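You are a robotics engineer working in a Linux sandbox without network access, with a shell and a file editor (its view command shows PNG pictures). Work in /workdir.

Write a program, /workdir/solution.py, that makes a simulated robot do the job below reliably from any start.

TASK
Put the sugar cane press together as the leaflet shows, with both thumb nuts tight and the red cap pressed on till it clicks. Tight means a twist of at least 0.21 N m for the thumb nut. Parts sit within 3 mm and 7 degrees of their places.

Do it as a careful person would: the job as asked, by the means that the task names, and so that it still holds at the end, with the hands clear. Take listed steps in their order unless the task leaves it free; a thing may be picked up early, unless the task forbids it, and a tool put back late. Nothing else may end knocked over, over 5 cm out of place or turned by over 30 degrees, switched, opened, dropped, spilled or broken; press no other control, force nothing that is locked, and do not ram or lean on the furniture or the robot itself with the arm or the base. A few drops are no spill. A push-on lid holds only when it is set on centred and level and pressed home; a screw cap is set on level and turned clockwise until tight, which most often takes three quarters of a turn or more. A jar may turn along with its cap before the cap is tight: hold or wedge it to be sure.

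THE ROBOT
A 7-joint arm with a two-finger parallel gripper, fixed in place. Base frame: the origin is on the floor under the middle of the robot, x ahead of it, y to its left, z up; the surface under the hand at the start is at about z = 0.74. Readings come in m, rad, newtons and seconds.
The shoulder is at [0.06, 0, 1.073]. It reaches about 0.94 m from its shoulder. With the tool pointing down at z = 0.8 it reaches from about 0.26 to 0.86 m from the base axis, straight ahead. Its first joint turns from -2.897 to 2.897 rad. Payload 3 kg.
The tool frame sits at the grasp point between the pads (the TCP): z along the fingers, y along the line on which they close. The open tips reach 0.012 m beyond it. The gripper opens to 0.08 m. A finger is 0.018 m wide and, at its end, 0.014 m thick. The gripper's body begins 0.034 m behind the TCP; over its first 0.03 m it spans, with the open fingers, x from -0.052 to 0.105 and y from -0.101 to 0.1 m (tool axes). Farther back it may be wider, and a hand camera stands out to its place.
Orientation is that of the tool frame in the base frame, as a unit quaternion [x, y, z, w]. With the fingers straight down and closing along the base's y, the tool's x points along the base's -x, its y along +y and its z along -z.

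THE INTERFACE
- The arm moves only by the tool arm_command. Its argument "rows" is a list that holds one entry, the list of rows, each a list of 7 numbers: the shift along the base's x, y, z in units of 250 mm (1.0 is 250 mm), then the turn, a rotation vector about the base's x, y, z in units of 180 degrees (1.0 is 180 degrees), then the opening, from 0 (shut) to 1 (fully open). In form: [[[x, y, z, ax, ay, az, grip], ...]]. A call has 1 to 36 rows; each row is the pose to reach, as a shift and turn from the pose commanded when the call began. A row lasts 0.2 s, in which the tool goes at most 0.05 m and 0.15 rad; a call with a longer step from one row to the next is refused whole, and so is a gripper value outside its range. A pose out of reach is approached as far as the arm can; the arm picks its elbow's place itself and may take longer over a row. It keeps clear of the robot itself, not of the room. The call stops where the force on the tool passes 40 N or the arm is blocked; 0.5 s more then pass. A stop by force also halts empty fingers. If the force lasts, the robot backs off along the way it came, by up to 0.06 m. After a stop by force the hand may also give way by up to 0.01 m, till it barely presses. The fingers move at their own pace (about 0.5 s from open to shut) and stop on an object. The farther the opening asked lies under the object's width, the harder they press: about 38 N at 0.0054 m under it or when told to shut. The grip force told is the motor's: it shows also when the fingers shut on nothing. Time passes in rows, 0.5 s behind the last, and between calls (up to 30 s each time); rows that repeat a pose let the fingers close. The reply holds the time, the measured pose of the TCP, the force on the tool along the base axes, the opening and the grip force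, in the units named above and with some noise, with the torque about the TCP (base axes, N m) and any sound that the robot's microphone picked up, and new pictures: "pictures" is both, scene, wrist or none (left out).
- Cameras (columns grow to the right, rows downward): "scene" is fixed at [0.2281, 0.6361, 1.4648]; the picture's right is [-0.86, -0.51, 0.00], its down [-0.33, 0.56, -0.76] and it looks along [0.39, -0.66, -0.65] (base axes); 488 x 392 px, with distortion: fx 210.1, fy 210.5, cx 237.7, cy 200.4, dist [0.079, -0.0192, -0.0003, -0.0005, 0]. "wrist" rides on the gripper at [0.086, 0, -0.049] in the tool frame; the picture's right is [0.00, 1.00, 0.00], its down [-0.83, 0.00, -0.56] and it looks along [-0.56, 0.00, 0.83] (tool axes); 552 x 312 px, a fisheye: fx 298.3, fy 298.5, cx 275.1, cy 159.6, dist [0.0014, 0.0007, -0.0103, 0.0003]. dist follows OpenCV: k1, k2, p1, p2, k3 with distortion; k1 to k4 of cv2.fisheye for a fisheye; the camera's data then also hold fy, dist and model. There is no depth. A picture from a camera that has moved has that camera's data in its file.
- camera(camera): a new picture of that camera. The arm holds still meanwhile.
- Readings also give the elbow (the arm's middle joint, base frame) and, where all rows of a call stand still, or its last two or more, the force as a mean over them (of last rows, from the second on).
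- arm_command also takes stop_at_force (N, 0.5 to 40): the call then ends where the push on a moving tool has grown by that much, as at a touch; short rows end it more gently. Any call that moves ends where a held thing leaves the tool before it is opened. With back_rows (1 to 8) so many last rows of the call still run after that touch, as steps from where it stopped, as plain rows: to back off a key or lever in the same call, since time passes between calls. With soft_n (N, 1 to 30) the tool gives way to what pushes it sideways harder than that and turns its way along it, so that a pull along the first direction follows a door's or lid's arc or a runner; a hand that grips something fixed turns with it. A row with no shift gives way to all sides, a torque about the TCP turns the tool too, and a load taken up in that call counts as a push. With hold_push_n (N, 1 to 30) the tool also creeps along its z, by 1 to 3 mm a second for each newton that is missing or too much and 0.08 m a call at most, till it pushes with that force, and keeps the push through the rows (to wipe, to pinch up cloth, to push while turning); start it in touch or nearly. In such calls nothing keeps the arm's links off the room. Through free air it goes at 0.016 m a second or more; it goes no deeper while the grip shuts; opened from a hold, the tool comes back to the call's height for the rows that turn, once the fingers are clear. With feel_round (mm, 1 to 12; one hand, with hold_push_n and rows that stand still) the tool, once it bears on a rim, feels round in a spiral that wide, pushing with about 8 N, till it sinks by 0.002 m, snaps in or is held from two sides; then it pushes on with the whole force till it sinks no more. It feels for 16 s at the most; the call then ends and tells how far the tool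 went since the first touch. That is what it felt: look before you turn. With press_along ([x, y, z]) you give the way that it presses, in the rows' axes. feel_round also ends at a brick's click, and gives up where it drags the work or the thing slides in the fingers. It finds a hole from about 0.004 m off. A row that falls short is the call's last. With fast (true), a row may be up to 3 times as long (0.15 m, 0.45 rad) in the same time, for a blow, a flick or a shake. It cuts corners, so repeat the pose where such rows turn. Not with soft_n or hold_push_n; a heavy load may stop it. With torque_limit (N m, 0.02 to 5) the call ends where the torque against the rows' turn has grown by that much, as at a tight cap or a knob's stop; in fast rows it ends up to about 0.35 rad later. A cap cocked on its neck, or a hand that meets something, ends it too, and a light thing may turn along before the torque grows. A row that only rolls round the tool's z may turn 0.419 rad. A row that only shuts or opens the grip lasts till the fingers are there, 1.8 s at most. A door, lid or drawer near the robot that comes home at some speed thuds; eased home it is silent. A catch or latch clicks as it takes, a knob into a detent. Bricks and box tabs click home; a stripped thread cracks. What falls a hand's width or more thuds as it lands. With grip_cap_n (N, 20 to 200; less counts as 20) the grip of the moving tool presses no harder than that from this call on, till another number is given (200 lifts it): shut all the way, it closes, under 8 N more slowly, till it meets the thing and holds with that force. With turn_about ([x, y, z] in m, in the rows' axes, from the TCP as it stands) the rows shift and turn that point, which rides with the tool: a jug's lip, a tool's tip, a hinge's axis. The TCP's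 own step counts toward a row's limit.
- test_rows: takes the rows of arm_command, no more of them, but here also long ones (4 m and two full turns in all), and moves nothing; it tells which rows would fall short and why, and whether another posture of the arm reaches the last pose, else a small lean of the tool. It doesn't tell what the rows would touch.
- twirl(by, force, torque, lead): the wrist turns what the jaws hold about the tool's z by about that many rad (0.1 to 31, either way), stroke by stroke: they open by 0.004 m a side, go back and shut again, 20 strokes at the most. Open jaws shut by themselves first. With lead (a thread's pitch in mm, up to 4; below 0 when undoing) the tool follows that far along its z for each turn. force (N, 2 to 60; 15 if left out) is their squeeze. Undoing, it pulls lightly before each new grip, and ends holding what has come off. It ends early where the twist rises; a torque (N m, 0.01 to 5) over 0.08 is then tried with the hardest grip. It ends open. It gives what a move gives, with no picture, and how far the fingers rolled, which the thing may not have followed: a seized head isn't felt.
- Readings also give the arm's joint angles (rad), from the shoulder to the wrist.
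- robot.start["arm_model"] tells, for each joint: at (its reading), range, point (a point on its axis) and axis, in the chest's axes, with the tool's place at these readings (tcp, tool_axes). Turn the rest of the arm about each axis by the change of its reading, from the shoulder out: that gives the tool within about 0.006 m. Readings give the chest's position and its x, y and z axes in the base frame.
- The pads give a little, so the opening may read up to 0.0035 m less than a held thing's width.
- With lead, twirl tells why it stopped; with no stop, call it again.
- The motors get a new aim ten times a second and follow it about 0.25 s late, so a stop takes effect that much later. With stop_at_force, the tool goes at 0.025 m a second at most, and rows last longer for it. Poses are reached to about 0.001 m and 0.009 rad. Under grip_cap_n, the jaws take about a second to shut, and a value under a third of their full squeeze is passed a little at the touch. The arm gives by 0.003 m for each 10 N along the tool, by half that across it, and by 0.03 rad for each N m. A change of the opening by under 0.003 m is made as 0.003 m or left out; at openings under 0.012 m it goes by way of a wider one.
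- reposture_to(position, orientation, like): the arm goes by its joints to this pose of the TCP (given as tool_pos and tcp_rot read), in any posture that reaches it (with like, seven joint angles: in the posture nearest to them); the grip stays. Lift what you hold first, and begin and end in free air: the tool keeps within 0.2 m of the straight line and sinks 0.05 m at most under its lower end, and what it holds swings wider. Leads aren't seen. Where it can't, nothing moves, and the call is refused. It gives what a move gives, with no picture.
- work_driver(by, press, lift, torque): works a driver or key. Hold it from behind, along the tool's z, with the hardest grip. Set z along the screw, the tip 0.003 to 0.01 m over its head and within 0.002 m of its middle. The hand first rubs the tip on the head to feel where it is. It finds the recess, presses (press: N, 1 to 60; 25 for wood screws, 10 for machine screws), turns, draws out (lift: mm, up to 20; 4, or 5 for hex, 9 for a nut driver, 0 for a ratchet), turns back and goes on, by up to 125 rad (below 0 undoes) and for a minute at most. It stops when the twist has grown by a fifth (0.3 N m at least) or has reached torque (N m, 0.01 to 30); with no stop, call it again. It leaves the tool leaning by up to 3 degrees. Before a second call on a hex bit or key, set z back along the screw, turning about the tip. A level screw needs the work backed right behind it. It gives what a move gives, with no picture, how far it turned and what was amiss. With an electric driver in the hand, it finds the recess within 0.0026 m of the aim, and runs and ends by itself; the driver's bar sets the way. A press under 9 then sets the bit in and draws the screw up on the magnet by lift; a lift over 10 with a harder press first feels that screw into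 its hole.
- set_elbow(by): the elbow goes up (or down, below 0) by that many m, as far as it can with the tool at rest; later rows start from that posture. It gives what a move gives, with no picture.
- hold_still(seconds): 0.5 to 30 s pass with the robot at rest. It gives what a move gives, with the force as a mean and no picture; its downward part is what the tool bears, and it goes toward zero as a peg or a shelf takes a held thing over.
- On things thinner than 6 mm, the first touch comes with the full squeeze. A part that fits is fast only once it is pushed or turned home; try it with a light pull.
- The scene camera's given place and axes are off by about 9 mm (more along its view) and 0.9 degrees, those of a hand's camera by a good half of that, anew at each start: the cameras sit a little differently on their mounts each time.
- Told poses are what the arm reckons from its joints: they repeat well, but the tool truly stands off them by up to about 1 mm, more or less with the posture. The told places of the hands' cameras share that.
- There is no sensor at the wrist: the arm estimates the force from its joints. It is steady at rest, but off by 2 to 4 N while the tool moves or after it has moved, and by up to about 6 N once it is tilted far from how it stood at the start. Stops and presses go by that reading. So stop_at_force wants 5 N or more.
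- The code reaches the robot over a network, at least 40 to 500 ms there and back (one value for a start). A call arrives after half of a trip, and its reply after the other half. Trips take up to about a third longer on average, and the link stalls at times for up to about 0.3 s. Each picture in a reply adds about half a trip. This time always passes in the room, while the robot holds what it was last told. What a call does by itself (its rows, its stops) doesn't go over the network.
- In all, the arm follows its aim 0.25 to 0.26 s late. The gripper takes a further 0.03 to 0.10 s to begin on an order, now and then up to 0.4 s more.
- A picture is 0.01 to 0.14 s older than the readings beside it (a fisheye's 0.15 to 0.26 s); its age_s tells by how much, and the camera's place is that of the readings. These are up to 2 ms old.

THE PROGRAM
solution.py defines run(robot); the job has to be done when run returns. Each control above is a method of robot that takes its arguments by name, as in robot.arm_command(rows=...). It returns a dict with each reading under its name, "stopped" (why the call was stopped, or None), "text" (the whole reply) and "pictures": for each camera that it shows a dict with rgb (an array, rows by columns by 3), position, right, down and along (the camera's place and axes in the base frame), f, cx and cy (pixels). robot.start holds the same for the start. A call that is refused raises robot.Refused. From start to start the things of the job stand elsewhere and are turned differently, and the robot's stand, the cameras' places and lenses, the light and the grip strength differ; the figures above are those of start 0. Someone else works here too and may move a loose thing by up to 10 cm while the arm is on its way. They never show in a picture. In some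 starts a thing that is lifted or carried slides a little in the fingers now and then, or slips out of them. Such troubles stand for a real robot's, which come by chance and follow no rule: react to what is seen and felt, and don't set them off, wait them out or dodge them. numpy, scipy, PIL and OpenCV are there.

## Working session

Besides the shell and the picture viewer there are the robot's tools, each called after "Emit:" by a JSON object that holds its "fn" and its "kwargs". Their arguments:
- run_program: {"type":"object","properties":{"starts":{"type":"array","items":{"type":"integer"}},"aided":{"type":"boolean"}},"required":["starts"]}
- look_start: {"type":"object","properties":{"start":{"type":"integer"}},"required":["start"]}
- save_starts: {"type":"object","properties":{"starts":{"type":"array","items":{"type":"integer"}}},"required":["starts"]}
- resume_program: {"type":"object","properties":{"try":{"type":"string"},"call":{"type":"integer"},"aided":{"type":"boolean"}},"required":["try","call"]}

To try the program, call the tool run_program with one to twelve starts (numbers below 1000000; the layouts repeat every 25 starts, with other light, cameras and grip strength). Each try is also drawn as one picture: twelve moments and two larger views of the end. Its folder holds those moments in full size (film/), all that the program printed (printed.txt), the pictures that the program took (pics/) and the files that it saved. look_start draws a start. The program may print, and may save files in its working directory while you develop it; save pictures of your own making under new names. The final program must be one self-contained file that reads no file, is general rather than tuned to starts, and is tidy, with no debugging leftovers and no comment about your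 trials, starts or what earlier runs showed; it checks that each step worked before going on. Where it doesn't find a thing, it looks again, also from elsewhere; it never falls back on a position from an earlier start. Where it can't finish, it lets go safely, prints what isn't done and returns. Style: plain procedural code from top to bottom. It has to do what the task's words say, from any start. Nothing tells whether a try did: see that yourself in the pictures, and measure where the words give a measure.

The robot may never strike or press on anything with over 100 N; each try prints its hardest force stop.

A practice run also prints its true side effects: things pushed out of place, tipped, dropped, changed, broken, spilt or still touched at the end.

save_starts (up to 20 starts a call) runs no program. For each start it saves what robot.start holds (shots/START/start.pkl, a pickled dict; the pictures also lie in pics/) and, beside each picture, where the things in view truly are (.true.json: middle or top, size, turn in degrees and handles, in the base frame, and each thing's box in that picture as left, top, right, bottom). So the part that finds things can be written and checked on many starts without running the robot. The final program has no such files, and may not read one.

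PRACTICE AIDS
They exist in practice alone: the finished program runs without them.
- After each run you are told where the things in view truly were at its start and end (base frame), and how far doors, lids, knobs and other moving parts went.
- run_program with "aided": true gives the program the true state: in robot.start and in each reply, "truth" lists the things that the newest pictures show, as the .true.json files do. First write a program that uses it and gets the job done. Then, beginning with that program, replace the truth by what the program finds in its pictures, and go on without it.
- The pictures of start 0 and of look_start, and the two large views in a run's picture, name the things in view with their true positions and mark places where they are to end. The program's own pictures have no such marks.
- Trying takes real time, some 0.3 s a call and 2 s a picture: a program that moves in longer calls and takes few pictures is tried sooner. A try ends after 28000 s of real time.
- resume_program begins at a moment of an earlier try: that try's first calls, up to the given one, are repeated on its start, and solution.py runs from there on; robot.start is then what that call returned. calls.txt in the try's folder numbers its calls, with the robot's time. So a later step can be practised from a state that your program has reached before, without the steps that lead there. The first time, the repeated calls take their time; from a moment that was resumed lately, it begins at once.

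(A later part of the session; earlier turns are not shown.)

```bash
cd /workdir && cat src/f_survey.py src/g_handle.py
```

```text
# ---------------------------------------------------------------- the survey

COUNTS = {"leaflet": 1, "holder": 1, "drive roller": 1, "short roller": 1, "plate": 1, "crank": 1,
          "gear": 2, "sleeve": 2, "bush": 2, "nut": 2, "cap": 1}
IN_SEAT = (0.5 * MM, 0.5 * MM, 0.5 * MM, 0.005, 0.005, 0.03)


def look_from(angle, radius, z, lean):
    state["grip"] = 0 if state["held"] else OPEN
    move(*sweep(state["tool"], hand_at((radius * np.cos(angle), radius * np.sin(angle), z), angle, lean * DEG)))
    return look()


def look_over(middle, angles=(-44, -22, 0, 22, 44)):
    """Pictures of the near, the middle and the far bench, at angles round the given direction."""
    rings = [(0.48, 1.08, -26), (0.68, 1.08, -20), (0.68, 1.1, 5)]
    views = []
    for k, angle in enumerate(angles):
        unwind()
        views += [look_from(middle + angle * DEG, *ring) for ring in rings[::(-1) ** k]]
    return views


def look_round(base):
    """Four close pictures of the base, each with the hand turned another way."""
    stands = (180, 0.2, 0, 0), (90, 0.25, 0.03, 0.08), (0, 0.19, 0.02, -0.04), (-90, 0.21, 0.04, 0.05)
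    views = []
    for turn, z, back, side in stands:
        heading = azimuth(base[:2, 3]) + turn * DEG
        move(*sweep(state["tool"], hand_at(carry(pose_of(*base[:2, 3], TABLE, heading), (-back, side, z)), heading)))
        views.append(look())
    return views


def look_about(point, distance):
    """Three pictures of a place from different sides."""
    point = np.r_[point[:2], TABLE + 0.02]
    turns = (-45, 0, 45) if np.hypot(*point[:2]) > 0.78 else (-70, 30, 130)
    return [look_at(point, azimuth(point) + turn * DEG, distance) for turn in turns]


def first_survey():
    """Finds the base, calibrates the camera on it, and takes stock of the bench."""
    for lean, angle in product((-26, -12, -20), (0, -35, 35, 70, -70)):
        score, base, _ = spot_base(look_from(angle * DEG, 0.5, 1.1, lean))
        if score < 0.6:
            continue
        views = look_round(base)
        views += look_over(azimuth(base[:2, 3]))
        base = calibrate(views[::-1])
        if base is not None:
            break
    else:
        raise Trouble("the base is not in sight")
    views = [mounted(view, state["mount"]) for view in views]
    learn_wood(views[:4], base)
    state["base"] = {"kind": "base", "pose": base, "seat": np.eye(4)}
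    state["things"] = [state["base"]]
    area = area_of(views, base[:2, 3], 0.64)
    bare = (slice_at(area, 0, "wood") > 0.3).astype(np.uint8)
    state["bench"] = area["grid"][::8, ::8], cv2.distanceTransform(bare, cv2.DIST_L2, 3)[::8, ::8] * CELL
    look_again(take_stock(area))


def missing(kind):
    return COUNTS[kind] - sum(thing["kind"] == kind for thing in state["things"])


def forget(thing):
    state["things"] = [other for other in state["things"] if other is not thing]


def lost(thing, how):
    """The trouble with a part that has to be found anew."""
    if "seat" not in thing:
        forget(thing)
        state["lost"].append((thing["kind"], middle_of(thing)))
    return Trouble(f"the {thing['kind']} {how}", middle_of(thing))


def trust(thing):
    """A sighting counts for less at a place where such a thing has been lost more than once."""
    losses = sum(kind == thing["kind"] and np.linalg.norm(point - middle_of(thing)) < 0.02
                 for kind, point in state["lost"])
    return 0.7 ** max(losses - 1, 0)


def take_stock(area, sure=SURE):
    """Adds the missing things that the area shows; returns the doubtful sightings of those still missing."""
    doubts = []
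    for kind in filter(missing, COUNTS):
        for thing in sightings(area, kind, missing(kind)):
            if missing(kind) and not clashes(thing, neighbours(thing)):
                (state["things"] if thing["score"] * trust(thing) > sure else doubts).append(thing)
    return [thing for thing in doubts if missing(thing["kind"])]


def in_place(thing, views, sure=THERE):
    """Whether the pictures show a fitted part in its seat, or too little of it to tell."""
    form, others = SHAPES[thing["kind"]], forms_of(neighbours(thing))
    hidden = edges_shown(form, thing["pose"], views, others) < 50 * len(views)
    sure = max(sure, 0.5 * (thing["kind"] == "bush"))
    return hidden or fit(form, thing["pose"], views, IN_SEAT, (2.5, 1.5), others)[1] > sure


def review(views, centre, half, sure=SURE):
    """Forgets what is no longer in its place in the pictures, and takes stock there."""
    area = area_of(views, centre, half)
    if len(views_of(middle_of(state["base"]), views, 4)) > 1 and not measure_base(views):
        find_base(area)
    for thing in state["things"][:0:-1]:
        shown = views_of(middle_of(thing), views, 4)
        if len(shown) < 2:
            continue
        if "seat" in thing:
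            if not in_place(thing, shown):
                forget(thing)
        elif fit_resting({**thing}, shown, (3, 2, 1.5), neighbours(thing))["agree"] < THERE:
            forget(thing)
        elif thing["kind"] != "leaflet":
            fit_resting(thing, shown, (3, 2, 1.5), neighbours(thing))
    return take_stock(area, sure)


def search(point):
    doubts = review(look_about(point, 0.3), point, 0.22, 0.8 * SURE)
    for thing in neighbours({"pose": pose_of(*point[:2])}):
        thing["sought"] = True
    return doubts


def look_again(doubts, angles=(-66, -50, -33, -11, 11, 33, 50, 66)):
    """While things are missing: closer looks at doubtful sightings, and the whole bench from new places."""
    for last_round in (False, True):
        doubts = sorted(doubts, key=lambda thing: -thing["score"])
        for k, thing in enumerate(doubts[:5]):
            if missing(thing["kind"]) and all(gap(thing["pose"], other["pose"]) > 0.08 for other in doubts[:k]):
                search(middle_of(thing))
        if last_round or not any(map(missing, COUNTS)):
            return
        base = state["base"]["pose"]
        doubts = review(look_over(azimuth(base[:2, 3]), angles), base[:2, 3], 0.75)
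        state["lost"] = []


def place_base(pose):
    for thing in state["things"]:
        if "seat" in thing:
            thing["pose"] = pose @ thing["seat"]


def measure_base(views):
    """Follows small shifts of the base; tells whether the pictures show it there."""
    base = state["base"]
    others = forms_of(other for other in state["things"] if other is not base)
    pose, agree = fit(SHAPES["base"], base["pose"], views_of(middle_of(base), views, 4) or views,
                      (0.7 * MM, 0.7 * MM, 0, 0, 0, 0.005), others=others)
    if agree > SURE:
        place_base(pose)
    return agree > THERE


def find_base(area):
    found = sightings(area, "base", 1)
    if found and found[0]["agree"] > THERE:
        place_base(found[0]["pose"])


# ---------------------------------------------------------------- choosing a grip
# In millimetres and degrees. Width: between the pads. Pads: the height of their middle on the part, for an
# upright and for a leaning hand. Turns: the hand's headings to the part. Shifts: places along the part.
# Back: how far the hand stays back. Play: how much wider the part may prove. A grip from below is weak, and only
# for a part that has fallen. The first grip of a part is the one that it is seated with; the others serve to move it.

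def by_faces(bottom, top, **more):
    """A grip on the two end faces of a part that lies."""
    return dict(width=top - bottom, pads=[(bottom + top) / 2] * 2, turns=(-90, 90), faces=True, **more)


ROUND = range(0, 360, 10)
SQUARE = range(0, 360, 90)
ROLLER_GRIPS = [dict(width=44, pads=(50, 50), turns=ROUND), by_faces(16, 78, back=16),
                dict(width=11, pads=(4, 4), turns=ROUND, from_below=True)]
GRIPS = {
    "bush": [dict(width=28, pads=(19.5, 16), turns=ROUND), dict(width=28, pads=(17, 17), turns=ROUND, back=8),
             by_faces(0, 21), by_faces(0, 21, back=6)],
    "short roller": [dict(width=8, pads=(105, 108), turns=SQUARE, play=2.5), *ROLLER_GRIPS],
    "drive roller": [dict(width=8, pads=(111, 114), turns=SQUARE, play=2.5), *ROLLER_GRIPS],
    "sleeve": [dict(width=22, pads=(69.5, 62), turns=ROUND), dict(width=22, pads=(40, 40), turns=ROUND),
               by_faces(0, 72), by_faces(0, 72, back=6)],
    "plate": [dict(width=40, pads=(10.3, 10), turns=(0, 180), shifts=(0, -15, 15, -40, 40))],
    "nut": [dict(width=30, pads=(10.8, 10), turns=ROUND), dict(width=30, pads=(10, 10), turns=ROUND, back=5),
            by_faces(0, 15), by_faces(0, 15, back=6)],
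    "gear": [dict(width=24, pads=(22, 25.5), turns=ROUND), dict(width=55, pads=(7, 6), turns=range(0, 360, 30))],
    "crank": [dict(width=24, pads=(10.3, 10), turns=(0, -12, 12, -24, 24, 180)),
              dict(width=21, pads=(50, 48), turns=ROUND, shifts=(84,), play=1), by_faces(0, 7, shifts=(45, 30))],
    "cap": [dict(width=22, pads=(10.3, 9), turns=ROUND), dict(width=22, pads=(10, 10), turns=ROUND, back=5),
            by_faces(0, 16), by_faces(0, 16, back=6)],
}
# The turn after which a part fits its seat again, and the tilt from which it rights itself when let go.
ALIKE = {"short roller": 90, "drive roller": 90, "gear": 90, "plate": 180, "crank": 360}
RIGHTS = {"short roller": 3, "drive roller": 3, "sleeve": 6, "plate": 11, "crank": 6}
LEANS = (*range(-55, 56, 5), -3, 3)
STEEP = (-45, -40, 20, 25)
PAD = 3.4 * MM
MARGIN = 7 * MM


def strain(tool, opening, others, own):
    """How awkward a pose is, by what is near the hand and by the arm's limits; infinite where it won't do."""
    reach, roll = spare_reach(tool), spare_roll(tool)
    if min(reach, roll) < 0 or lowest(HAND, tool) < 2 * MM or wrist_bend(tool) < -0.24:
        return np.inf
    if any(gap(wrist_of(tool), wrist) < 0.07 for wrist in state["blocked"]):
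        return np.inf
    gaps = np.r_[box_gaps(finger_boxes(opening), tool, others), body_gaps(tool, np.vstack([others, own]))]
    if gaps.min() < 0.9 * MM:
        return np.inf
    return (np.log1p(np.exp(-gaps / (5 * MM)).sum()) + 2 * np.exp(-gaps.min() / (2 * MM))
            + 1.5 * (tool[2, 2] > -0.999) + 5 * (1 + tool[2, 2])
            + 25 * max(0, 0.25 - wrist_bend(tool)) + 3 * np.exp(-reach / 0.012)
            + np.exp(-roll / 0.2) + (abs(roll_of(tool)) / np.pi) ** 4)


def near(points, pose):
    return points[np.linalg.norm(points[:, :2] - pose[:2, 3], axis=1) < 0.35]


def ways_to_take(thing, leans=LEANS, grips=None, without=()):
    """The ways to grip the part where it rests, as (strain, tool in the part's frame, grip), easiest first.

    A grip that has been tried in this step already counts as harder.
    """
    pose, own, ways = thing["pose"], points_of(thing), []
    others = near(obstacles(thing, *without), pose)
    for rank, grip in enumerate(GRIPS[thing["kind"]][:grips]):
        width, shifts = grip["width"] * MM, grip.get("shifts", (0,))
        for lean, shift, turn in product(leans, shifts, grip["turns"]):
            across = pose @ turned((turn * DEG, 0, 0) if "faces" in grip else (0, 0, turn * DEG))
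            if abs(across[2, 1]) < 0.1:
                point = carry(pose, (shift * MM, 0, grip["pads"][lean != 0 or not upright(thing)] * MM))
                tool = hand_at(point, heading_of(across), lean * DEG) @ pose_of(z=-PAD - grip.get("back", 0) * MM)
                low = TABLE + lowest(finger_boxes(width), tool) - own[:, 2].min()
                tool = shifted(tool, UP * max(0, 1.3 * MM - low))
                tried = sum(gap(tool, old) < 0.012 and np.abs(tool - old).max() < 0.4 for old in state["tried"])
                extra = abs(shift - shifts[0]) / 8 + rank + 2 * tried + 6 * ("from_below" in grip)
                hand = inverse(pose) @ tool
                if slant_of(hand) > 87 or "from_below" not in grip:
                    ways.append((strain(tool, width + 2 * MARGIN, others, own) + extra, hand, grip))
    return sorted((way for way in ways if way[0] < np.inf), key=lambda way: way[0])


def best_plan(thing, ways, places_for, will_do=lambda place: True):
    """The easiest pair of a way to grip the part and a place for it, as (hand, grip, place); or None."""
    skin, others, known, plans = SHAPES[thing["kind"]]["skin"], obstacles(thing), {}, []
    for take, hand, grip in ways:
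        for extra, place in places_for(hand):
            key = (np.round(place @ hand, 4) + 0.0).tobytes()
            if key not in known:
                known[key] = strain(place @ hand, grip["width"] * MM + MARGIN, near(others, place), carry(place, skin))
            plans.append((take + extra + known[key], hand, grip, place))
    plans = sorted((plan for plan in plans if plan[0] < np.inf), key=lambda plan: plan[0])
    return next((plan[1:] for plan in plans[:25] if will_do(plan[3])), None)


def slant_of(hand):
    """How many degrees the hand is off coming straight onto the part's top."""
    return 180 - lean_of(hand)


def seating_ways(thing, without=()):
    """A standing part goes in from straight above; a roller also from a leaning grip."""
    roller = "roller" in thing["kind"]
    ways = ways_to_take(thing, LEANS if roller else [0], 1, without) if roller or upright(thing) else []
    return [way for way in ways if slant_of(way[1]) < 57]


def plan_seating(thing, seat):
    """A roller may also go in turned the wrong way, as it can be turned in its bush afterwards."""
    alike = ALIKE.get(thing["kind"], 10)
    places = [(3 * (spin % alike > 0), state["base"]["pose"] @ seat @ pose_of(yaw=spin * DEG))
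              for spin in range(0, 360, 15 if "roller" in thing["kind"] else alike)]
    return best_plan(thing, seating_ways(thing), lambda hand: places)


def free_spots(thing, away_from):
    """A few bare places on the bench in easy reach, the roomiest and nearest to the thing first."""
    grid, bare = state["bench"]
    usable = (np.abs(np.linalg.norm(grid, axis=2) - 0.61) < 0.16) & (bare > 0.03)
    spots, points = grid[usable], obstacles(thing)[::3]
    size = np.hypot(*(points_of(thing) - middle_of(thing))[:, :2].T).max()
    berth = 0.4 * (points[:, 2] - TABLE)
    room = np.array([(np.linalg.norm(points[:, :2] - spot, axis=1) - berth).min() for spot in spots])
    room = np.minimum(room, 2 * bare[usable]) - size
    merit = np.minimum(room, 0.08) - 0.15 * np.linalg.norm(spots - middle_of(thing)[:2], axis=1)
    merit[room < 0.025] = -np.inf
    if away_from:
        merit[np.linalg.norm(spots - middle_of(away_from)[:2], axis=1) < 0.2] = -np.inf
    for _ in range(5):
        if merit.max() > -np.inf:
            spot = spots[merit.argmax()]
            merit[np.linalg.norm(spots - spot, axis=1) < 0.1] = -np.inf
            yield spot


def at_rest(kind, place):
    """How a part that is let go in this pose comes to rest: it tips over its lowest point."""
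    if kind != "crank" and abs(place[2, 2]) < 0.7:
        place = place @ pose_of(yaw=azimuth(-place[2, :2]))
    points, lean = carry(place, SHAPES[kind]["skin"]), lean_of(place)
    foot, axis = points[points[:, 2].argmin()], pose_of(yaw=azimuth(place[:2, 2]))[:3, 1]
    return pose_of(*foot) @ turned(axis * (90 * round(lean / 90) - lean) * DEG) @ pose_of(*-foot) @ place


def postures(kind, hand, tilt):
    """The poses in which a part, held so, touches the bench at about that tilt, each with the degrees it is off."""
    form, found = SHAPES[kind], []
    slack = (11 if kind in LONG else 21) if tilt else 3 if slant_of(hand) < 30 else RIGHTS.get(kind, 26)
    for lean in LEANS:
        pose = hand_at((0, 0, 0), 0, lean * DEG) @ inverse(hand)
        off = abs(lean_of(pose) - tilt) + (kind == "crank" and tilt > 0) * 2 * abs(pose[2, 0]) / DEG
        if off < slack:
            foot = np.r_[carry(pose, form["middle"])[:2], carry(pose, form["skin"])[:, 2].min()]
            pose = shifted(pose, UP * TABLE - foot)
            if lowest(HAND, pose @ hand) > 2 * MM:
                found.append((off + abs(lean) / 100, pose))
    return sorted(found, key=lambda posture: posture[0])[:3]


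def plan_setting_down(thing, ways, tilt, away_from=None):
    """Puts the part on a free spot, tipped by that many degrees, where it can be taken on from."""
    kind = thing["kind"]
    ways = list(islice((way for way in ways if postures(kind, way[1], tilt)), 60))

    def places_for(hand):
        places = [(off / 4, pose_of(*spot, 0, turn * DEG) @ pose)
                  for off, pose in postures(kind, hand, tilt) for turn in range(0, 360, 30)]
        return [(extra, place) for extra, place in places if wrist_bend(place @ hand) > 0.2]

    def will_do(place):
        placed = {"kind": kind, "pose": at_rest(kind, place)}
        if not tilt or "roller" in kind:
            return seating_ways(placed, [thing])
        return any(postures(kind, way[1], tilt - 90) for way in ways_to_take(placed, STEEP, None, [thing]))

    for spot in free_spots(thing, away_from) if ways else []:
        plan = best_plan(thing, ways, places_for, will_do)
        if plan:
            return plan
    return None


def tilts_for(thing):
    """The tilts that a part may be set down at, the most useful first."""
    if upright(thing):
        return [STANDING]
    if "roller" in thing["kind"]:
        return [LYING, STANDING]
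    return [LYING, OVERTURNED] if lean_of(thing["pose"]) > 135 else [STANDING, LYING]


# ---------------------------------------------------------------- picking up and setting down

def refine(thing, views):
    """Fits a part's pose in close pictures, its place last in the newest; tells whether that shows it there."""
    others = neighbours(thing)
    trial = fit_best(thing, views, (6, 4, 2.5, 1.5), others)
    if thing["kind"] in SQUARES and upright(thing):
        find_square(trial, views, others)
    fit_resting(trial, views, (2.5, 1.5, 1.5), others)
    fit_resting(trial, views[-1:], (5, 3, 1.5, 1.5), others, turning=False)
    if trial["agree"] > THERE:
        thing.update(trial)
    return trial["agree"] > THERE


def inspect(thing):
    """A close look at a part from the side that it is likely to be taken from; two, unless it stands upright."""
    point, ways = middle_of(thing), ways_to_take(thing, [0], 1)
    heading = heading_of(thing["pose"] @ ways[0][1]) if ways and thing["kind"] in ("plate", "crank") else azimuth(point)
    distance = 0.18 + point[2] - TABLE
    if tipped(thing) and thing["kind"] in LONG:
        heading += wrap(azimuth(thing["pose"][:2, 2]) + 90 * DEG - heading, np.pi) + 25 * DEG
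        distance = 0.22
    state["grip"] = OPEN
    unwind()
    thing["views"] = [look_at(point, heading, distance)]
    shown = refine(thing, thing["views"])
    if not upright(thing):
        thing["views"].append(look_at(point, heading - 50 * DEG, distance))
        shown = refine(thing, thing["views"])
    if not shown or thing["agree"] < (THERE if thing.get("sought") else 0.45):
        raise lost(thing, "does not show clearly where it was")


def roll_off_corners(roller):
    """Rolls a lying roller a little way along the bench, as the pads have met the corners of its square."""
    set_grip(state["width"] + 4 * MM)
    sides = [state["tool"] @ pose_of(y=side * 18 * MM) for side in (-1, 1)]
    side = min(sides, key=lambda tool: strain(tool, state["grip"], near(obstacles(roller), tool), NOTHING))
    move(side, step=0.003, stop_at_force=8)
    set_grip(0)


def grasp(thing, hand, grip):
    """Looks at the part once more on the way down and grips it."""
    width, thing["grip"] = grip["width"] * MM, grip
    goal, own = thing["pose"] @ hand, points_of(thing)
    state["tried"].append(goal)
    top = own[np.linalg.norm(own[:, :2] - goal[:2, 3], axis=1) < 0.03, 2].max()
    over = max(top - TABLE - lowest(finger_boxes(width), goal), 0.012)
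    state["grip"] = OPEN
    travel(in_the_clear(goal @ pose_of(z=-(over + 0.025) / -goal[2, 2])))
    before = {**thing}
    if (not refine(thing, thing["views"] + [look()]) or before["pose"][:3, 2] @ thing["pose"][:3, 2] < 0.9
            or gap(before["pose"], thing["pose"]) > (12 if thing["agree"] > SURE else 6) * MM):
        raise lost(thing, "is not where it was")
    goal = thing["pose"] @ hand
    if grip["turns"] is ROUND and upright(thing):
        goal = hand_at(goal[:3, 3], heading_of(before["pose"] @ hand)) @ turned(tilt_of(goal))
    state["grip"] = min(width + 2 * MARGIN, OPEN)
    settle(shifted(goal, UP * (over + 0.006)))
    move(goal, step=0.01, stop_at_force=8)
    settle(goal)
    set_grip(0)
    for _ in range(3):
        if tipped(thing) and width < 9 * MM and state["width"] > 9.3 * MM and holds(thing):
            roll_off_corners(thing)
    if not holds(thing):
        raise lost(thing, "is not between the pads")
    measure_grip(thing, hand, look())
    state["held"] = thing


def holds(thing):
    return -2.7 < state["width"] / MM - thing["grip"]["width"] < 1.3 + thing["grip"].get("play", 0)


def measure_grip(thing, hand, view):
    """How the part sits in the hand: where it was seen, as the pads have centred and squared it."""
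    in_hand = inverse(view["tool"]) @ thing["pose"]
    pads = hand @ pose_of(z=PAD)
    thing["pivot"] = pads if "faces" in thing["grip"] else pose_of(*pads[:3, 3], heading_of(pads))
    if thing["grip"]["turns"] is SQUARE or thing["kind"] == "plate":
        in_hand = in_hand @ pose_of(yaw=wrap(heading_of(inverse(in_hand)) - heading_of(hand)))
    in_hand[1, 3] -= (in_hand @ thing["pivot"])[1, 3]
    spin = 0.05 * (thing["kind"] in ("gear", "crank"))
    form, others = SHAPES[thing["kind"]], forms_of(neighbours(thing))
    pose, _ = fit(form, view["tool"] @ in_hand, [view], (0.1 * MM, 0.3 * MM, 0, 0, 0, spin),
                  others=others, pivot=thing["pivot"])
    thing["in hand"] = inverse(view["tool"]) @ pose
    if edges_shown(form, pose, [view], others) < 0.6 * edges_shown(form, pose, [view], ()):
        thing["seen"], thing["agree"] = thing["in hand"], SURE
    else:
        thing["seen"], thing["agree"] = fit_in_hand(thing, view, thing["in hand"], others)


def fit_in_hand(thing, view, in_hand, others=()):
    spin = 0.02 * (thing["kind"] in ("gear", "crank"))
    pose, agree = fit(SHAPES[thing["kind"]], view["tool"] @ in_hand, [view],
                      (0.7 * MM, 0.1 * MM, 2 * MM, 0, 0.03, spin), (5, 3, 2, 1.5), others, thing["pivot"])
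    return inverse(view["tool"]) @ pose, agree


def measure_held(view):
    """Follows a slide or a swing of the part in the fingers by the change in how it shows.

    Tells whether it can still be made out; a roller may swing so far that it can't.
    """
    thing = state["held"]
    if not holds(thing):
        raise Trouble(f"the {thing['kind']} has left the fingers")
    form, pivot, usual, roller = SHAPES[thing["kind"]], thing["pivot"], thing["agree"], "roller" in thing["kind"]
    if "faces" in thing["grip"] or roller and edges_shown(form, thing["pose"], [view], ()) < 60:
        return False
    seen, agree = fit_in_hand(thing, view, thing["seen"])
    for slips in (product((0, 4, 8, 12), (0, -6, 6, -14, 14)), product((0, 5, 10), range(-68, 69, 4)))[:1 + roller]:
        if agree < 0.75 * usual:
            guesses = [thing["seen"] @ pivot @ turned((0, tilt * DEG, 0)) @ pose_of(z=-drop * MM) @ inverse(pivot)
                       for drop, tilt in slips]
            seen, agree = max([(seen, agree)] + [fit_in_hand(thing, view, guess) for guess in guesses],
                              key=lambda trial: (votes(form, view["tool"] @ trial[0], [view], ()) - 0.15).sum())
    before, after = [project(view, carry(view["tool"] @ pose, form["edges"][:, :3])) for pose in (thing["seen"], seen)]
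    if (np.linalg.norm(after - before, axis=1) - 1.5)[within(view, before)].sum() > 0:
        thing["in hand"] = seen @ inverse(thing["seen"]) @ thing["in hand"]
        thing["seen"], thing["agree"] = seen, agree
    thing["pose"] = view["tool"] @ thing["in hand"]
    return not roller or agree > 0.55 * usual


def let_go(thing, pose):
    set_grip(state["width"] + MARGIN + 2 * MM)
    state["held"], thing["pose"], thing["sought"] = None, pose, False
    clear = points_of(thing)[:, 2].max() - state["tool"][2, 3] + 0.03
    move(within_reach(shifted(state["tool"], UP * max(clear, 0.05))), step=0.015)


def set_down(thing, place):
    travel(within_reach(shifted(place @ inverse(thing["in hand"]), UP * 0.03)))
    measure_held(look())
    goal = place @ inverse(thing["in hand"])
    settle(shifted(goal, UP * 0.012))
    glide([shifted(goal, -UP * 4 * MM)], step=0.004, stop_at_force=5)
    let_go(thing, at_rest(thing["kind"], place))


def move_aside(thing, away_from=None):
    """Takes the part to a free spot, if there is a way."""
    ends = [thing["pose"], end_for_end(thing)][:1 + (thing["kind"] == "sleeve" and not upright(thing))]
    for tilt, pose in product(tilts_for(thing), ends):
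        thing["pose"] = pose
        plan = plan_setting_down(thing, ways_to_take(thing), tilt, away_from)
        if plan:
            grasp(thing, *plan[:2])
            set_down(thing, plan[2])
            return True
    return False


def in_the_way(thing):
    """The loose parts that hinder the easiest grip which this one would offer without them."""
    loose = [other for other in state["things"]
             if other is not thing and "seat" not in other and other["kind"] in GRIPS]
    for _, hand, grip in ways_to_take(thing, without=loose)[:1]:
        opening = grip["width"] * MM + 2 * MARGIN
        return [other for other in loose if strain(thing["pose"] @ hand, opening, points_of(other), NOTHING) == np.inf]
    return []


def make_room(thing):
    """Moves a part that is in the thing's way, if one can be moved."""
    for other in in_the_way(thing):
        inspect(other)
        if move_aside(other, thing):
            return True
    return False


def fetch(thing, seat):
    """Gets the part into the hand, held so that it can go into its seat; returns the seat as turned."""
    for _ in range(6):
        inspect(thing)
        plan = plan_seating(thing, seat)
        if plan:
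            grasp(thing, *plan[:2])
            if thing["agree"] < (0.2 if thing["kind"] == "cap" or len(state["tried"]) > 3 else 0.8 * SURE):
                state["held"] = None
                raise lost(thing, "does not sit in the fingers as planned")
            return inverse(state["base"]["pose"]) @ plan[2]
        if not move_aside(thing) and not make_room(thing):
            break
    raise lost(thing, "cannot be taken as it lies")
```

Emit:
{"fn": "run_program", "kwargs": {"starts": [200,201,202,203,204,205,206,207,208,209,210,211]}}

```text
start 200: the program ran to its end; ended at 1231 s after 473 calls; force stops 0; side effects: none; picture: runs/050_start200/film.png
truly, at the start (base frame, m): cane press base middle [0.635, -0.002, 0.807], turned -85.0 degrees; brass bush middle [0.574, 0.178, 0.75], turned 131.0 degrees; short roller middle [0.811, 0.32, 0.761], turned 112.0 degrees; spacer sleeve middle [0.514, 0.196, 0.776], turned 125.0 degrees; gear wheel middle [0.471, -0.23, 0.752], turned 119.0 degrees; brass bush middle [0.499, 0.314, 0.75], turned 110.0 degrees; drive roller middle [0.715, 0.439, 0.811], turned -159.0 degrees; spacer sleeve middle [0.546, 0.355, 0.776], turned -108.0 degrees; gear wheel middle [0.766, -0.23, 0.752], turned 83.0 degrees; top plate middle [0.668, -0.238, 0.746], turned -79.0 degrees; crank middle [0.782, -0.074, 0.771], turned -134.0 degrees; thumb nut middle [0.483, -0.079, 0.747], turned 144.0 degrees; thumb nut middle [0.526, -0.372, 0.747], turned 39.0 degrees; spindle cap middle [0.727, -0.413, 0.748], turned 29.0 degrees
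truly, at the end (base frame, m): cane press base middle [0.634, -0.002, 0.807], turned -85.0 degrees; short roller middle [0.645, 0.023, 0.82], turned 5.0 degrees; spacer sleeve middle [0.641, 0.079, 0.806], turned 119.0 degrees; gear wheel middle [0.646, 0.024, 0.868], turned -175.0 degrees; drive roller middle [0.65, -0.024, 0.833], turned -160.0 degrees; spacer sleeve middle [0.655, -0.08, 0.806], turned 116.0 degrees; gear wheel middle [0.65, -0.024, 0.868], turned 110.0 degrees; top plate middle [0.648, 0.0, 0.848], turned -85.0 degrees; crank middle [0.61, -0.039, 0.909], turned -160.0 degrees; thumb nut middle [0.641, 0.079, 0.861], turned 147.0 degrees; thumb nut middle [0.655, -0.08, 0.861], turned -18.0 degrees; spindle cap middle [0.65, -0.024, 0.903], turned 74.0 degrees; cane press leaflet middle [0.939, 0.03, 0.873], turned -90.0 degrees; roller holder middle [0.716, 0.244, 0.753], turned -67.0 degrees
Setback: the plate does not go in
Setback: the plate is not where it was
The press is together.

start 201: the program ran to its end; ended at 1235 s after 418 calls; force stops 0; side effects: none; picture: runs/050_start201/film.png
truly, at the start (base frame, m): cane press base middle [0.452, 0.397, 0.807], turned -162.0 degrees; brass bush middle [0.633, 0.566, 0.75], turned 89.0 degrees; short roller middle [0.326, 0.566, 0.798], turned -54.0 degrees; spacer sleeve middle [0.24, 0.592, 0.776], turned 157.0 degrees; gear wheel middle [0.661, 0.257, 0.752], turned -169.0 degrees; brass bush middle [0.299, 0.717, 0.75], turned -2.0 degrees; drive roller middle [0.581, 0.523, 0.811], turned -8.0 degrees; spacer sleeve middle [0.489, 0.61, 0.776], turned -58.0 degrees; gear wheel middle [0.77, 0.094, 0.752], turned -152.0 degrees; top plate middle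 [0.606, 0.164, 0.746], turned -25.0 degrees; crank middle [0.765, 0.396, 0.771], turned 24.0 degrees; thumb nut middle [0.646, 0.437, 0.747], turned -98.0 degrees; thumb nut middle [0.765, 0.217, 0.747], turned -29.0 degrees; spindle cap middle [0.767, 0.294, 0.748], turned 110.0 degrees
truly, at the end (base frame, m): cane press base middle [0.451, 0.397, 0.807], turned -162.0 degrees; short roller middle [0.477, 0.391, 0.82], turned 18.0 degrees; gear wheel middle [0.478, 0.392, 0.868], turned -162.0 degrees; drive roller middle [0.432, 0.376, 0.833], turned -57.0 degrees; gear wheel middle [0.432, 0.377, 0.868], turned -147.0 degrees; top plate middle [0.455, 0.384, 0.848], turned -162.0 degrees; crank middle [0.409, 0.412, 0.91], turned 124.0 degrees; thumb nut middle [0.531, 0.408, 0.861], turned 120.0 degrees; thumb nut middle [0.379, 0.359, 0.861], turned -17.0 degrees; spindle cap middle [0.432, 0.376, 0.903], turned -160.0 degrees; roller holder middle [0.428, 0.704, 0.753], turned -45.0 degrees
The press is together.

start 202: the program ran to its end; ended at 1185 s after 419 calls; force stops 0; side effects: none; picture: runs/050_start202/film.png
truly, at the start (base frame, m): cane press base middle [0.646, 0.185, 0.807], turned -97.0 degrees; brass bush middle [0.77, 0.259, 0.75], turned -174.0 degrees; short roller middle [0.441, 0.545, 0.798], turned 118.0 degrees; spacer sleeve middle [0.672, 0.394, 0.776], turned -37.0 degrees; gear wheel middle [0.714, 0.001, 0.752], turned -55.0 degrees; brass bush middle [0.568, 0.545, 0.75], turned -70.0 degrees; drive roller middle [0.483, 0.173, 0.811], turned -43.0 degrees; spacer sleeve middle [0.602, 0.348, 0.776], turned -72.0 degrees; gear wheel middle [0.584, -0.11, 0.752], turned 34.0 degrees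; top plate middle [0.704, -0.243, 0.746], turned 8.0 degrees; crank middle [0.774, 0.121, 0.771], turned 88.0 degrees; thumb nut middle [0.676, -0.076, 0.747], turned -178.0 degrees; thumb nut middle [0.41, -0.106, 0.747], turned -163.0 degrees; spindle cap middle [0.506, -0.047, 0.748], turned -75.0 degrees
truly, at the end (base frame, m): cane press base middle [0.645, 0.185, 0.807], turned -97.0 degrees; short roller middle [0.662, 0.207, 0.82], turned 83.0 degrees; spacer sleeve middle [0.649, 0.103, 0.806], turned -44.0 degrees; gear wheel middle [0.657, 0.16, 0.868], turned 99.0 degrees; drive roller middle [0.657, 0.16, 0.833], turned 9.0 degrees; spacer sleeve middle [0.668, 0.262, 0.806], turned -99.0 degrees; gear wheel middle [0.662, 0.207, 0.868], turned 83.0 degrees; top plate middle [0.659, 0.184, 0.848], turned 83.0 degrees; crank middle [0.614, 0.153, 0.909], turned -171.0 degrees; thumb nut middle [0.65, 0.104, 0.861], turned 139.0 degrees; thumb nut middle [0.668, 0.263, 0.861], turned -164.0 degrees; spindle cap middle [0.656, 0.16, 0.903], turned -72.0 degrees; cane press leaflet middle [0.939, 0.18, 0.873], turned -90.0 degrees; roller holder middle [0.75, 0.395, 0.753], turned -90.0 degrees
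Setback: the bush is not where it was
Setback: a move fell short (stopped in row 4: the held thing left the tool; the commanded pose is now the measured one)
The press is together.

start 203: the program ran to its end; ended at 1099 s after 422 calls; force stops 0; side effects: none; picture: runs/050_start203/film.png
truly, at the start (base frame, m): cane press base middle [0.636, 0.15, 0.807], turned -90.0 degrees; brass bush middle [0.518, 0.221, 0.75], turned -133.0 degrees; short roller middle [0.769, 0.233, 0.798], turned -174.0 degrees; spacer sleeve middle [0.596, 0.482, 0.776], turned -78.0 degrees; gear wheel middle [0.697, -0.27, 0.752], turned 156.0 degrees; brass bush middle [0.661, 0.397, 0.75], turned -7.0 degrees; drive roller middle [0.543, 0.36, 0.811], turned -136.0 degrees; spacer sleeve middle [0.472, 0.391, 0.776], turned 172.0 degrees; gear wheel middle [0.441, 0.185, 0.752], turned -77.0 degrees; top plate middle [0.518, -0.055, 0.746], turned -16.0 degrees; crank middle [0.783, -0.072, 0.771], turned -58.0 degrees; thumb nut middle [0.661, -0.08, 0.747], turned -24.0 degrees; thumb nut middle [0.552, -0.185, 0.747], turned -147.0 degrees; spindle cap middle [0.739, -0.174, 0.748], turned 178.0 degrees
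truly, at the end (base frame, m): cane press base middle [0.635, 0.15, 0.807], turned -90.0 degrees; short roller middle [0.649, 0.173, 0.82], turned 90.0 degrees; spacer sleeve middle [0.648, 0.07, 0.806], turned -118.0 degrees; gear wheel middle [0.649, 0.126, 0.868], turned -165.0 degrees; drive roller middle [0.649, 0.126, 0.833], turned -166.0 degrees; gear wheel middle [0.649, 0.174, 0.868], turned -90.0 degrees; top plate middle [0.65, 0.15, 0.848], turned 90.0 degrees; crank middle [0.608, 0.116, 0.91], turned -166.0 degrees; thumb nut middle [0.649, 0.07, 0.861], turned 32.0 degrees; thumb nut middle [0.65, 0.23, 0.861], turned -130.0 degrees; spindle cap middle [0.649, 0.126, 0.903], turned -163.0 degrees; cane press leaflet middle [0.93, 0.237, 0.873], turned -92.0 degrees; roller holder middle [0.75, 0.395, 0.753], turned -90.0 degrees
Setback: a move fell short (stopped in row 7: the held thing left the tool; the commanded pose is now the measured one)
The press is together.

start 204: the program ran to its end; ended at 1147 s after 436 calls; force stops 0; side effects: none; picture: runs/050_start204/film.png
truly, at the start (base frame, m): cane press base middle [0.549, 0.076, 0.807], turned -115.0 degrees; brass bush middle [0.721, 0.065, 0.75], turned 95.0 degrees; short roller middle [0.787, 0.171, 0.798], turned -121.0 degrees; spacer sleeve middle [0.548, 0.28, 0.776], turned -155.0 degrees; gear wheel middle [0.646, -0.133, 0.752], turned -169.0 degrees; brass bush middle [0.773, 0.072, 0.75], turned 104.0 degrees; drive roller middle [0.478, 0.268, 0.811], turned 56.0 degrees; spacer sleeve middle [0.711, 0.404, 0.776], turned 24.0 degrees; gear wheel middle [0.739, -0.013, 0.752], turned 159.0 degrees; top plate middle [0.538, -0.251, 0.746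], turned 67.0 degrees; crank middle [0.758, -0.223, 0.771], turned -152.0 degrees; thumb nut middle [0.733, -0.401, 0.747], turned 158.0 degrees; thumb nut middle [0.908, -0.218, 0.747], turned -74.0 degrees; spindle cap middle [0.748, -0.087, 0.748], turned 33.0 degrees
truly, at the end (base frame, m): cane press base middle [0.549, 0.076, 0.807], turned -116.0 degrees; short roller middle [0.571, 0.092, 0.82], turned -116.0 degrees; gear wheel middle [0.572, 0.092, 0.868], turned -115.0 degrees; drive roller middle [0.551, 0.049, 0.833], turned 78.0 degrees; spacer sleeve middle [0.526, -0.002, 0.806], turned -51.0 degrees; gear wheel middle [0.551, 0.049, 0.868], turned 168.0 degrees; top plate middle [0.562, 0.071, 0.848], turned 65.0 degrees; crank middle [0.51, 0.057, 0.91], turned 168.0 degrees; thumb nut middle [0.596, 0.142, 0.861], turned 128.0 degrees; thumb nut middle [0.527, -0.002, 0.861], turned -104.0 degrees; spindle cap middle [0.551, 0.049, 0.903], turned 64.0 degrees; roller holder middle [0.75, 0.295, 0.753], turned -90.0 degrees; cane press leaflet middle [0.937, 0.087, 0.873], turned -88.0 degrees
Setback: a move fell short (stopped in row 2: the force on the tool changed by as much as was asked; the commanded pose now lies on the row's line, as far along as the tool got)
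Setback: the nut does not show in its seat
The press is together.

start 205: the program ran to its end; ended at 1149 s after 452 calls; force stops 0; side effects: none; picture: runs/050_start205/film.png
truly, at the start (base frame, m): cane press base middle [0.581, -0.285, 0.807], turned -146.0 degrees; brass bush middle [0.833, -0.024, 0.75], turned -79.0 degrees; short roller middle [0.722, -0.357, 0.798], turned -105.0 degrees; spacer sleeve middle [0.949, -0.091, 0.776], turned 169.0 degrees; gear wheel middle [0.532, -0.7, 0.752], turned -10.0 degrees; brass bush middle [0.529, -0.12, 0.75], turned -48.0 degrees; drive roller middle [0.541, -0.05, 0.811], turned 34.0 degrees; spacer sleeve middle [0.698, 0.0, 0.776], turned -77.0 degrees; gear wheel middle [0.393, -0.555, 0.752], turned -34.0 degrees; top plate middle [0.344, -0.445, 0.746], turned -136.0 degrees; crank middle [0.597, -0.484, 0.771], turned -128.0 degrees; thumb nut middle [0.459, -0.464, 0.747], turned -19.0 degrees; thumb nut middle [0.377, -0.298, 0.747], turned -103.0 degrees; spindle cap middle [0.425, -0.623, 0.748], turned 84.0 degrees
truly, at the end (base frame, m): cane press base middle [0.581, -0.285, 0.807], turned -146.0 degrees; short roller middle [0.609, -0.284, 0.82], turned -55.0 degrees; spacer sleeve middle [0.522, -0.341, 0.806], turned 72.0 degrees; gear wheel middle [0.569, -0.31, 0.868], turned 49.0 degrees; drive roller middle [0.569, -0.31, 0.833], turned 49.0 degrees; gear wheel middle [0.609, -0.284, 0.868], turned 34.0 degrees; top plate middle [0.589, -0.297, 0.848], turned 34.0 degrees; crank middle [0.537, -0.283, 0.91], turned 139.0 degrees; thumb nut middle [0.523, -0.341, 0.861], turned -74.0 degrees; thumb nut middle [0.655, -0.252, 0.861], turned -111.0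 degrees; spindle cap middle [0.569, -0.31, 0.903], turned 88.0 degrees; cane press leaflet middle [0.815, -0.504, 0.873], turned -135.0 degrees; roller holder middle [0.845, -0.216, 0.753], turned -135.0 degrees
Setback: a move fell short (stopped in row 4: the held thing left the tool; the commanded pose is now the measured one)
Setback: the plate is not where it was
The press is together.

start 206: the program ran to its end; ended at 1015 s after 363 calls; force stops 0; side effects: none; picture: runs/050_start206/film.png
truly, at the start (base frame, m): cane press base middle [0.644, 0.077, 0.807], turned -86.0 degrees; brass bush middle [0.551, 0.383, 0.75], turned 76.0 degrees; short roller middle [0.772, 0.176, 0.798], turned -22.0 degrees; spacer sleeve middle [0.611, 0.535, 0.776], turned -7.0 degrees; gear wheel middle [0.802, -0.216, 0.752], turned -27.0 degrees; brass bush middle [0.461, 0.013, 0.75], turned -24.0 degrees; drive roller middle [0.486, 0.07, 0.811], turned -93.0 degrees; spacer sleeve middle [0.583, 0.306, 0.776], turned 155.0 degrees; gear wheel middle [0.466, -0.076, 0.752], turned -50.0 degrees; top plate middle [0.601, -0.197, 0.746], turned -89.0 degrees; crank middle [0.708, -0.131, 0.771], turned 81.0 degrees; thumb nut middle [0.786, -0.138, 0.747], turned -42.0 degrees; thumb nut middle [0.69, -0.332, 0.747], turned -50.0 degrees; spindle cap middle [0.438, -0.182, 0.748], turned -66.0 degrees
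truly, at the end (base frame, m): cane press base middle [0.644, 0.077, 0.807], turned -86.0 degrees; short roller middle [0.656, 0.103, 0.82], turned 4.0 degrees; spacer sleeve middle [0.662, -0.001, 0.806], turned -153.0 degrees; gear wheel middle [0.659, 0.055, 0.868], turned 19.0 degrees; drive roller middle [0.659, 0.055, 0.833], turned -71.0 degrees; spacer sleeve middle [0.652, 0.157, 0.806], turned 149.0 degrees; gear wheel middle [0.657, 0.103, 0.868], turned 5.0 degrees; top plate middle [0.658, 0.078, 0.848], turned -86.0 degrees; crank middle [0.619, 0.041, 0.909], turned -161.0 degrees; thumb nut middle [0.663, -0.002, 0.861], turned 97.0 degrees; thumb nut middle [0.652, 0.158, 0.861], turned -40.0 degrees; spindle cap middle [0.659, 0.055, 0.903], turned -31.0 degrees; cane press leaflet middle [0.943, 0.077, 0.873], turned -91.0 degrees; roller holder middle [0.75, 0.295, 0.753], turned -90.0 degrees
The press is together.

start 207: the program ran to its end; ended at 1101 s after 427 calls; force stops 0; side effects: none; picture: runs/050_start207/film.png
truly, at the start (base frame, m): cane press base middle [0.501, 0.19, 0.807], turned -82.0 degrees; brass bush middle [0.597, 0.412, 0.75], turned -28.0 degrees; short roller middle [0.779, 0.304, 0.798], turned 180.0 degrees; spacer sleeve middle [0.682, 0.263, 0.776], turned -159.0 degrees; gear wheel middle [0.615, -0.093, 0.752], turned 146.0 degrees; brass bush middle [0.487, 0.424, 0.75], turned -21.0 degrees; drive roller middle [0.664, 0.494, 0.811], turned 104.0 degrees; spacer sleeve middle [0.605, 0.526, 0.776], turned 7.0 degrees; gear wheel middle [0.757, -0.23, 0.752], turned -69.0 degrees; top plate middle [0.487, -0.183, 0.746], turned -178.0 degrees; crank middle [0.746, -0.105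, 0.771], turned 176.0 degrees; thumb nut middle [0.801, 0.184, 0.747], turned -151.0 degrees; thumb nut middle [0.65, -0.181, 0.747], turned 136.0 degrees; spindle cap middle [0.781, -0.156, 0.748], turned -120.0 degrees
truly, at the end (base frame, m): cane press base middle [0.5, 0.19, 0.807], turned -81.0 degrees; short roller middle [0.51, 0.216, 0.82], turned -171.0 degrees; gear wheel middle [0.51, 0.216, 0.868], turned -171.0 degrees; drive roller middle [0.517, 0.169, 0.833], turned 113.0 degrees; spacer sleeve middle [0.525, 0.113, 0.806], turned -24.0 degrees; gear wheel middle [0.517, 0.169, 0.868], turned -67.0 degrees; top plate middle [0.513, 0.193, 0.848], turned -82.0 degrees; crank middle [0.478, 0.152, 0.909], turned -157.0 degrees; thumb nut middle [0.526, 0.113, 0.861], turned -75.0 degrees; thumb nut middle [0.502, 0.271, 0.861], turned 81.0 degrees; spindle cap middle [0.517, 0.169, 0.903], turned -70.0 degrees
Setback: a move fell short (stopped in row 5: the held thing left the tool; the commanded pose is now the measured one)
Setback: the nut does not show clearly where it was
The press is together.

start 208: the program ran to its end; ended at 1122 s after 414 calls; force stops 0; side effects: none; picture: runs/050_start208/film.png
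truly, at the start (base frame, m): cane press base middle [0.654, 0.172, 0.807], turned 13.0 degrees; brass bush middle [0.82, 0.25, 0.75], turned 165.0 degrees; short roller middle [0.488, 0.464, 0.798], turned 19.0 degrees; spacer sleeve middle [0.554, 0.428, 0.776], turned -134.0 degrees; gear wheel middle [0.563, 0.009, 0.752], turned 3.0 degrees; brass bush middle [0.473, 0.255, 0.75], turned 163.0 degrees; drive roller middle [0.702, 0.477, 0.811], turned 137.0 degrees; spacer sleeve middle [0.697, 0.639, 0.776], turned 16.0 degrees; gear wheel middle [0.764, -0.086, 0.752], turned -18.0 degrees; top plate middle [0.569, -0.143, 0.746], turned -131.0 degrees; crank middle [0.86, -0.058, 0.771], turned 86.0 degrees; thumb nut middle [0.826, 0.12, 0.747], turned -64.0 degrees; thumb nut middle [0.684, -0.015, 0.747], turned 67.0 degrees; spindle cap middle [0.819, -0.162, 0.748], turned -117.0 degrees
truly, at the end (base frame, m): cane press base middle [0.653, 0.172, 0.807], turned 13.0 degrees; short roller middle [0.626, 0.18, 0.82], turned -78.0 degrees; spacer sleeve middle [0.571, 0.168, 0.806], turned -171.0 degrees; gear wheel middle [0.626, 0.181, 0.868], turned 102.0 degrees; drive roller middle [0.674, 0.191, 0.833], turned 117.0 degrees; spacer sleeve middle [0.728, 0.203, 0.806], turned 38.0 degrees; gear wheel middle [0.674, 0.191, 0.868], turned -63.0 degrees; top plate middle [0.65, 0.186, 0.848], turned 13.0 degrees; crank middle [0.693, 0.154, 0.91], turned -62.0 degrees; thumb nut middle [0.728, 0.203, 0.861], turned -56.0 degrees; thumb nut middle [0.572, 0.168, 0.861], turned 96.0 degrees; spindle cap middle [0.674, 0.191, 0.903], turned -64.0 degrees; cane press leaflet middle [0.973, 0.231, 0.873], turned -89.0 degrees; roller holder middle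 [0.8, 0.445, 0.753], turned -90.0 degrees
The press is together.

start 209: the program ran to its end; ended at 1165 s after 379 calls; force stops 0; side effects: none; picture: runs/050_start209/film.png
truly, at the start (base frame, m): cane press base middle [0.636, 0.1, 0.807], turned -90.0 degrees; brass bush middle [0.464, 0.109, 0.75], turned 127.0 degrees; short roller middle [0.688, 0.498, 0.798], turned -43.0 degrees; spacer sleeve middle [0.619, 0.25, 0.776], turned -179.0 degrees; gear wheel middle [0.517, -0.034, 0.752], turned 84.0 degrees; brass bush middle [0.767, 0.039, 0.75], turned -164.0 degrees; drive roller middle [0.785, 0.191, 0.811], turned 24.0 degrees; spacer sleeve middle [0.489, 0.289, 0.776], turned -96.0 degrees; gear wheel middle [0.768, -0.04, 0.752], turned -88.0 degrees; top plate middle [0.46, -0.173, 0.746], turned 29.0 degrees; crank middle [0.612, -0.182, 0.771], turned 124.0 degrees; thumb nut middle [0.73, -0.22, 0.747], turned 168.0 degrees; thumb nut middle [0.86, -0.136, 0.747], turned 165.0 degrees; spindle cap middle [0.579, -0.347, 0.748], turned 58.0 degrees
truly, at the end (base frame, m): cane press base middle [0.636, 0.1, 0.807], turned -90.0 degrees; short roller middle [0.649, 0.124, 0.82], turned 0.0 degrees; spacer sleeve middle [0.649, 0.02, 0.806], turned 159.0 degrees; gear wheel middle [0.649, 0.124, 0.868], turned -180.0 degrees; drive roller middle [0.65, 0.076, 0.833], turned 105.0 degrees; spacer sleeve middle [0.649, 0.179, 0.806], turned -147.0 degrees; gear wheel middle [0.65, 0.076, 0.868], turned 16.0 degrees; top plate middle [0.649, 0.1, 0.848], turned 90.0 degrees; crank middle [0.609, 0.065, 0.909], turned -165.0 degrees; thumb nut middle [0.65, 0.18, 0.861], turned 165.0 degrees; thumb nut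 middle [0.649, 0.02, 0.861], turned -137.0 degrees; spindle cap middle [0.65, 0.076, 0.903], turned 108.0 degrees; cane press leaflet middle [0.935, 0.122, 0.873], turned -91.0 degrees; roller holder middle [0.75, 0.345, 0.753], turned -90.0 degrees
The press is together.

start 210: the program ran to its end; ended at 1110 s after 384 calls; force stops 0; side effects: none; picture: runs/050_start210/film.png
truly, at the start (base frame, m): cane press base middle [0.48, -0.343, 0.807], turned 123.0 degrees; brass bush middle [0.532, -0.135, 0.75], turned 96.0 degrees; short roller middle [0.798, -0.102, 0.798], turned 113.0 degrees; spacer sleeve middle [0.65, -0.253, 0.776], turned -105.0 degrees; gear wheel middle [0.2, -0.614, 0.752], turned 82.0 degrees; brass bush middle [0.628, -0.446, 0.75], turned -90.0 degrees; drive roller middle [0.596, -0.196, 0.811], turned -73.0 degrees; spacer sleeve middle [0.48, -0.117, 0.776], turned 112.0 degrees; gear wheel middle [0.304, -0.716, 0.752], turned 147.0 degrees; top plate middle [0.319, -0.495, 0.746], turned 175.0 degrees; crank middle [0.418, -0.799, 0.771], turned -24.0 degrees; thumb nut middle [0.562, -0.515, 0.747], turned -154.0 degrees; thumb nut middle [0.475, -0.676, 0.747], turned 167.0 degrees; spindle cap middle [0.401, -0.682, 0.748], turned -138.0 degrees
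truly, at the end (base frame, m): cane press base middle [0.48, -0.343, 0.807], turned 123.0 degrees; short roller middle [0.48, -0.37, 0.82], turned 32.0 degrees; spacer sleeve middle [0.425, -0.283, 0.806], turned -22.0 degrees; gear wheel middle [0.48, -0.37, 0.868], turned 32.0 degrees; drive roller middle [0.455, -0.33, 0.833], turned -131.0 degrees; spacer sleeve middle [0.51, -0.418, 0.806], turned 49.0 degrees; gear wheel middle [0.455, -0.33, 0.868], turned 139.0 degrees; top plate middle [0.468, -0.351, 0.848], turned 122.0 degrees; crank middle [0.483, -0.298, 0.909], turned 49.0 degrees; thumb nut middle [0.511, -0.418, 0.861], turned 65.0 degrees; thumb nut middle [0.425, -0.283, 0.861], turned -156.0 degrees; spindle cap middle [0.455, -0.33, 0.903], turned -75.0 degrees; roller holder middle [0.774, -0.287, 0.753], turned -135.0 degrees
The press is together.

start 211: the program ran to its end; ended at 1053 s after 364 calls; force stops 0; side effects: none; picture: runs/050_start211/film.png
truly, at the start (base frame, m): cane press base middle [0.67, 0.021, 0.807], turned 1.0 degrees; brass bush middle [0.578, 0.447, 0.75], turned 166.0 degrees; short roller middle [0.545, 0.207, 0.798], turned -140.0 degrees; spacer sleeve middle [0.73, 0.169, 0.776], turned 151.0 degrees; gear wheel middle [0.472, -0.105, 0.752], turned -136.0 degrees; brass bush middle [0.515, 0.297, 0.75], turned -112.0 degrees; drive roller middle [0.626, 0.287, 0.811], turned -59.0 degrees; spacer sleeve middle [0.655, 0.171, 0.776], turned 26.0 degrees; gear wheel middle [0.45, 0.118, 0.752], turned 126.0 degrees; top plate middle [0.626, -0.156, 0.746], turned 175.0 degrees; crank middle [0.82, -0.161, 0.771], turned -7.0 degrees; thumb nut middle [0.554, -0.276, 0.747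], turned -143.0 degrees; thumb nut middle [0.779, -0.245, 0.747], turned 113.0 degrees; spindle cap middle [0.629, -0.252, 0.748], turned -32.0 degrees
truly, at the end (base frame, m): cane press base middle [0.67, 0.021, 0.807], turned 1.0 degrees; short roller middle [0.645, 0.034, 0.82], turned -179.0 degrees; spacer sleeve middle [0.749, 0.036, 0.806], turned 140.0 degrees; gear wheel middle [0.693, 0.035, 0.868], turned -163.0 degrees; drive roller middle [0.694, 0.035, 0.833], turned -73.0 degrees; spacer sleeve middle [0.589, 0.033, 0.806], turned -72.0 degrees; gear wheel middle [0.645, 0.034, 0.868], turned -88.0 degrees; top plate middle [0.669, 0.034, 0.848], turned 1.0 degrees; crank middle [0.704, -0.007, 0.91], turned -75.0 degrees; thumb nut middle [0.59, 0.033, 0.861], turned -143.0 degrees; thumb nut middle [0.75, 0.037, 0.861], turned 74.0 degrees; spindle cap middle [0.693, 0.034, 0.903], turned 22.0 degrees; cane press leaflet middle [0.94, 0.135, 0.873], turned -90.0 degrees; roller holder middle [0.75, 0.345, 0.753], turned -90.0 degrees
The press is together.
```

```bash
cd /workdir && ls runs/050_start204 runs/050_start204/film && grep -n -i "twirl" runs/050_start204/calls.txt | cut -c1-220; tail -5 runs/050_start204/calls.txt | cut -c1-250
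```

```text
runs/050_start204:
calls.txt
film
film.png
pics
printed.txt
solution.py

runs/050_start204/film:
00_0s.png
01_41s.png
02_65s.png
03_132s.png
04_164s.png
05_235s.png
06_297s.png
07_433s.png
08_589s.png
09_812s.png
10_989s.png
11_1147s.png
210:210 432.6 s twirl
213:213 473.9 s twirl
216:216 506.8 s twirl
219:219 548.0 s twirl
222:222 574.9 s twirl
225:225 589.0 s twirl
229:229 603.9 s twirl
293:293 771.4 s twirl
296:296 812.3 s twirl
299:299 844.5 s twirl
303:303 885.3 s twirl
306:306 910.3 s twirl
309:309 924.4 s twirl
312:312 938.1 s twirl
432 1142.3 s arm_command
433 1143.7 s arm_command
434 1144.7 s arm_command
435 1146.2 s arm_command
436 1147.1 s arm_command
```

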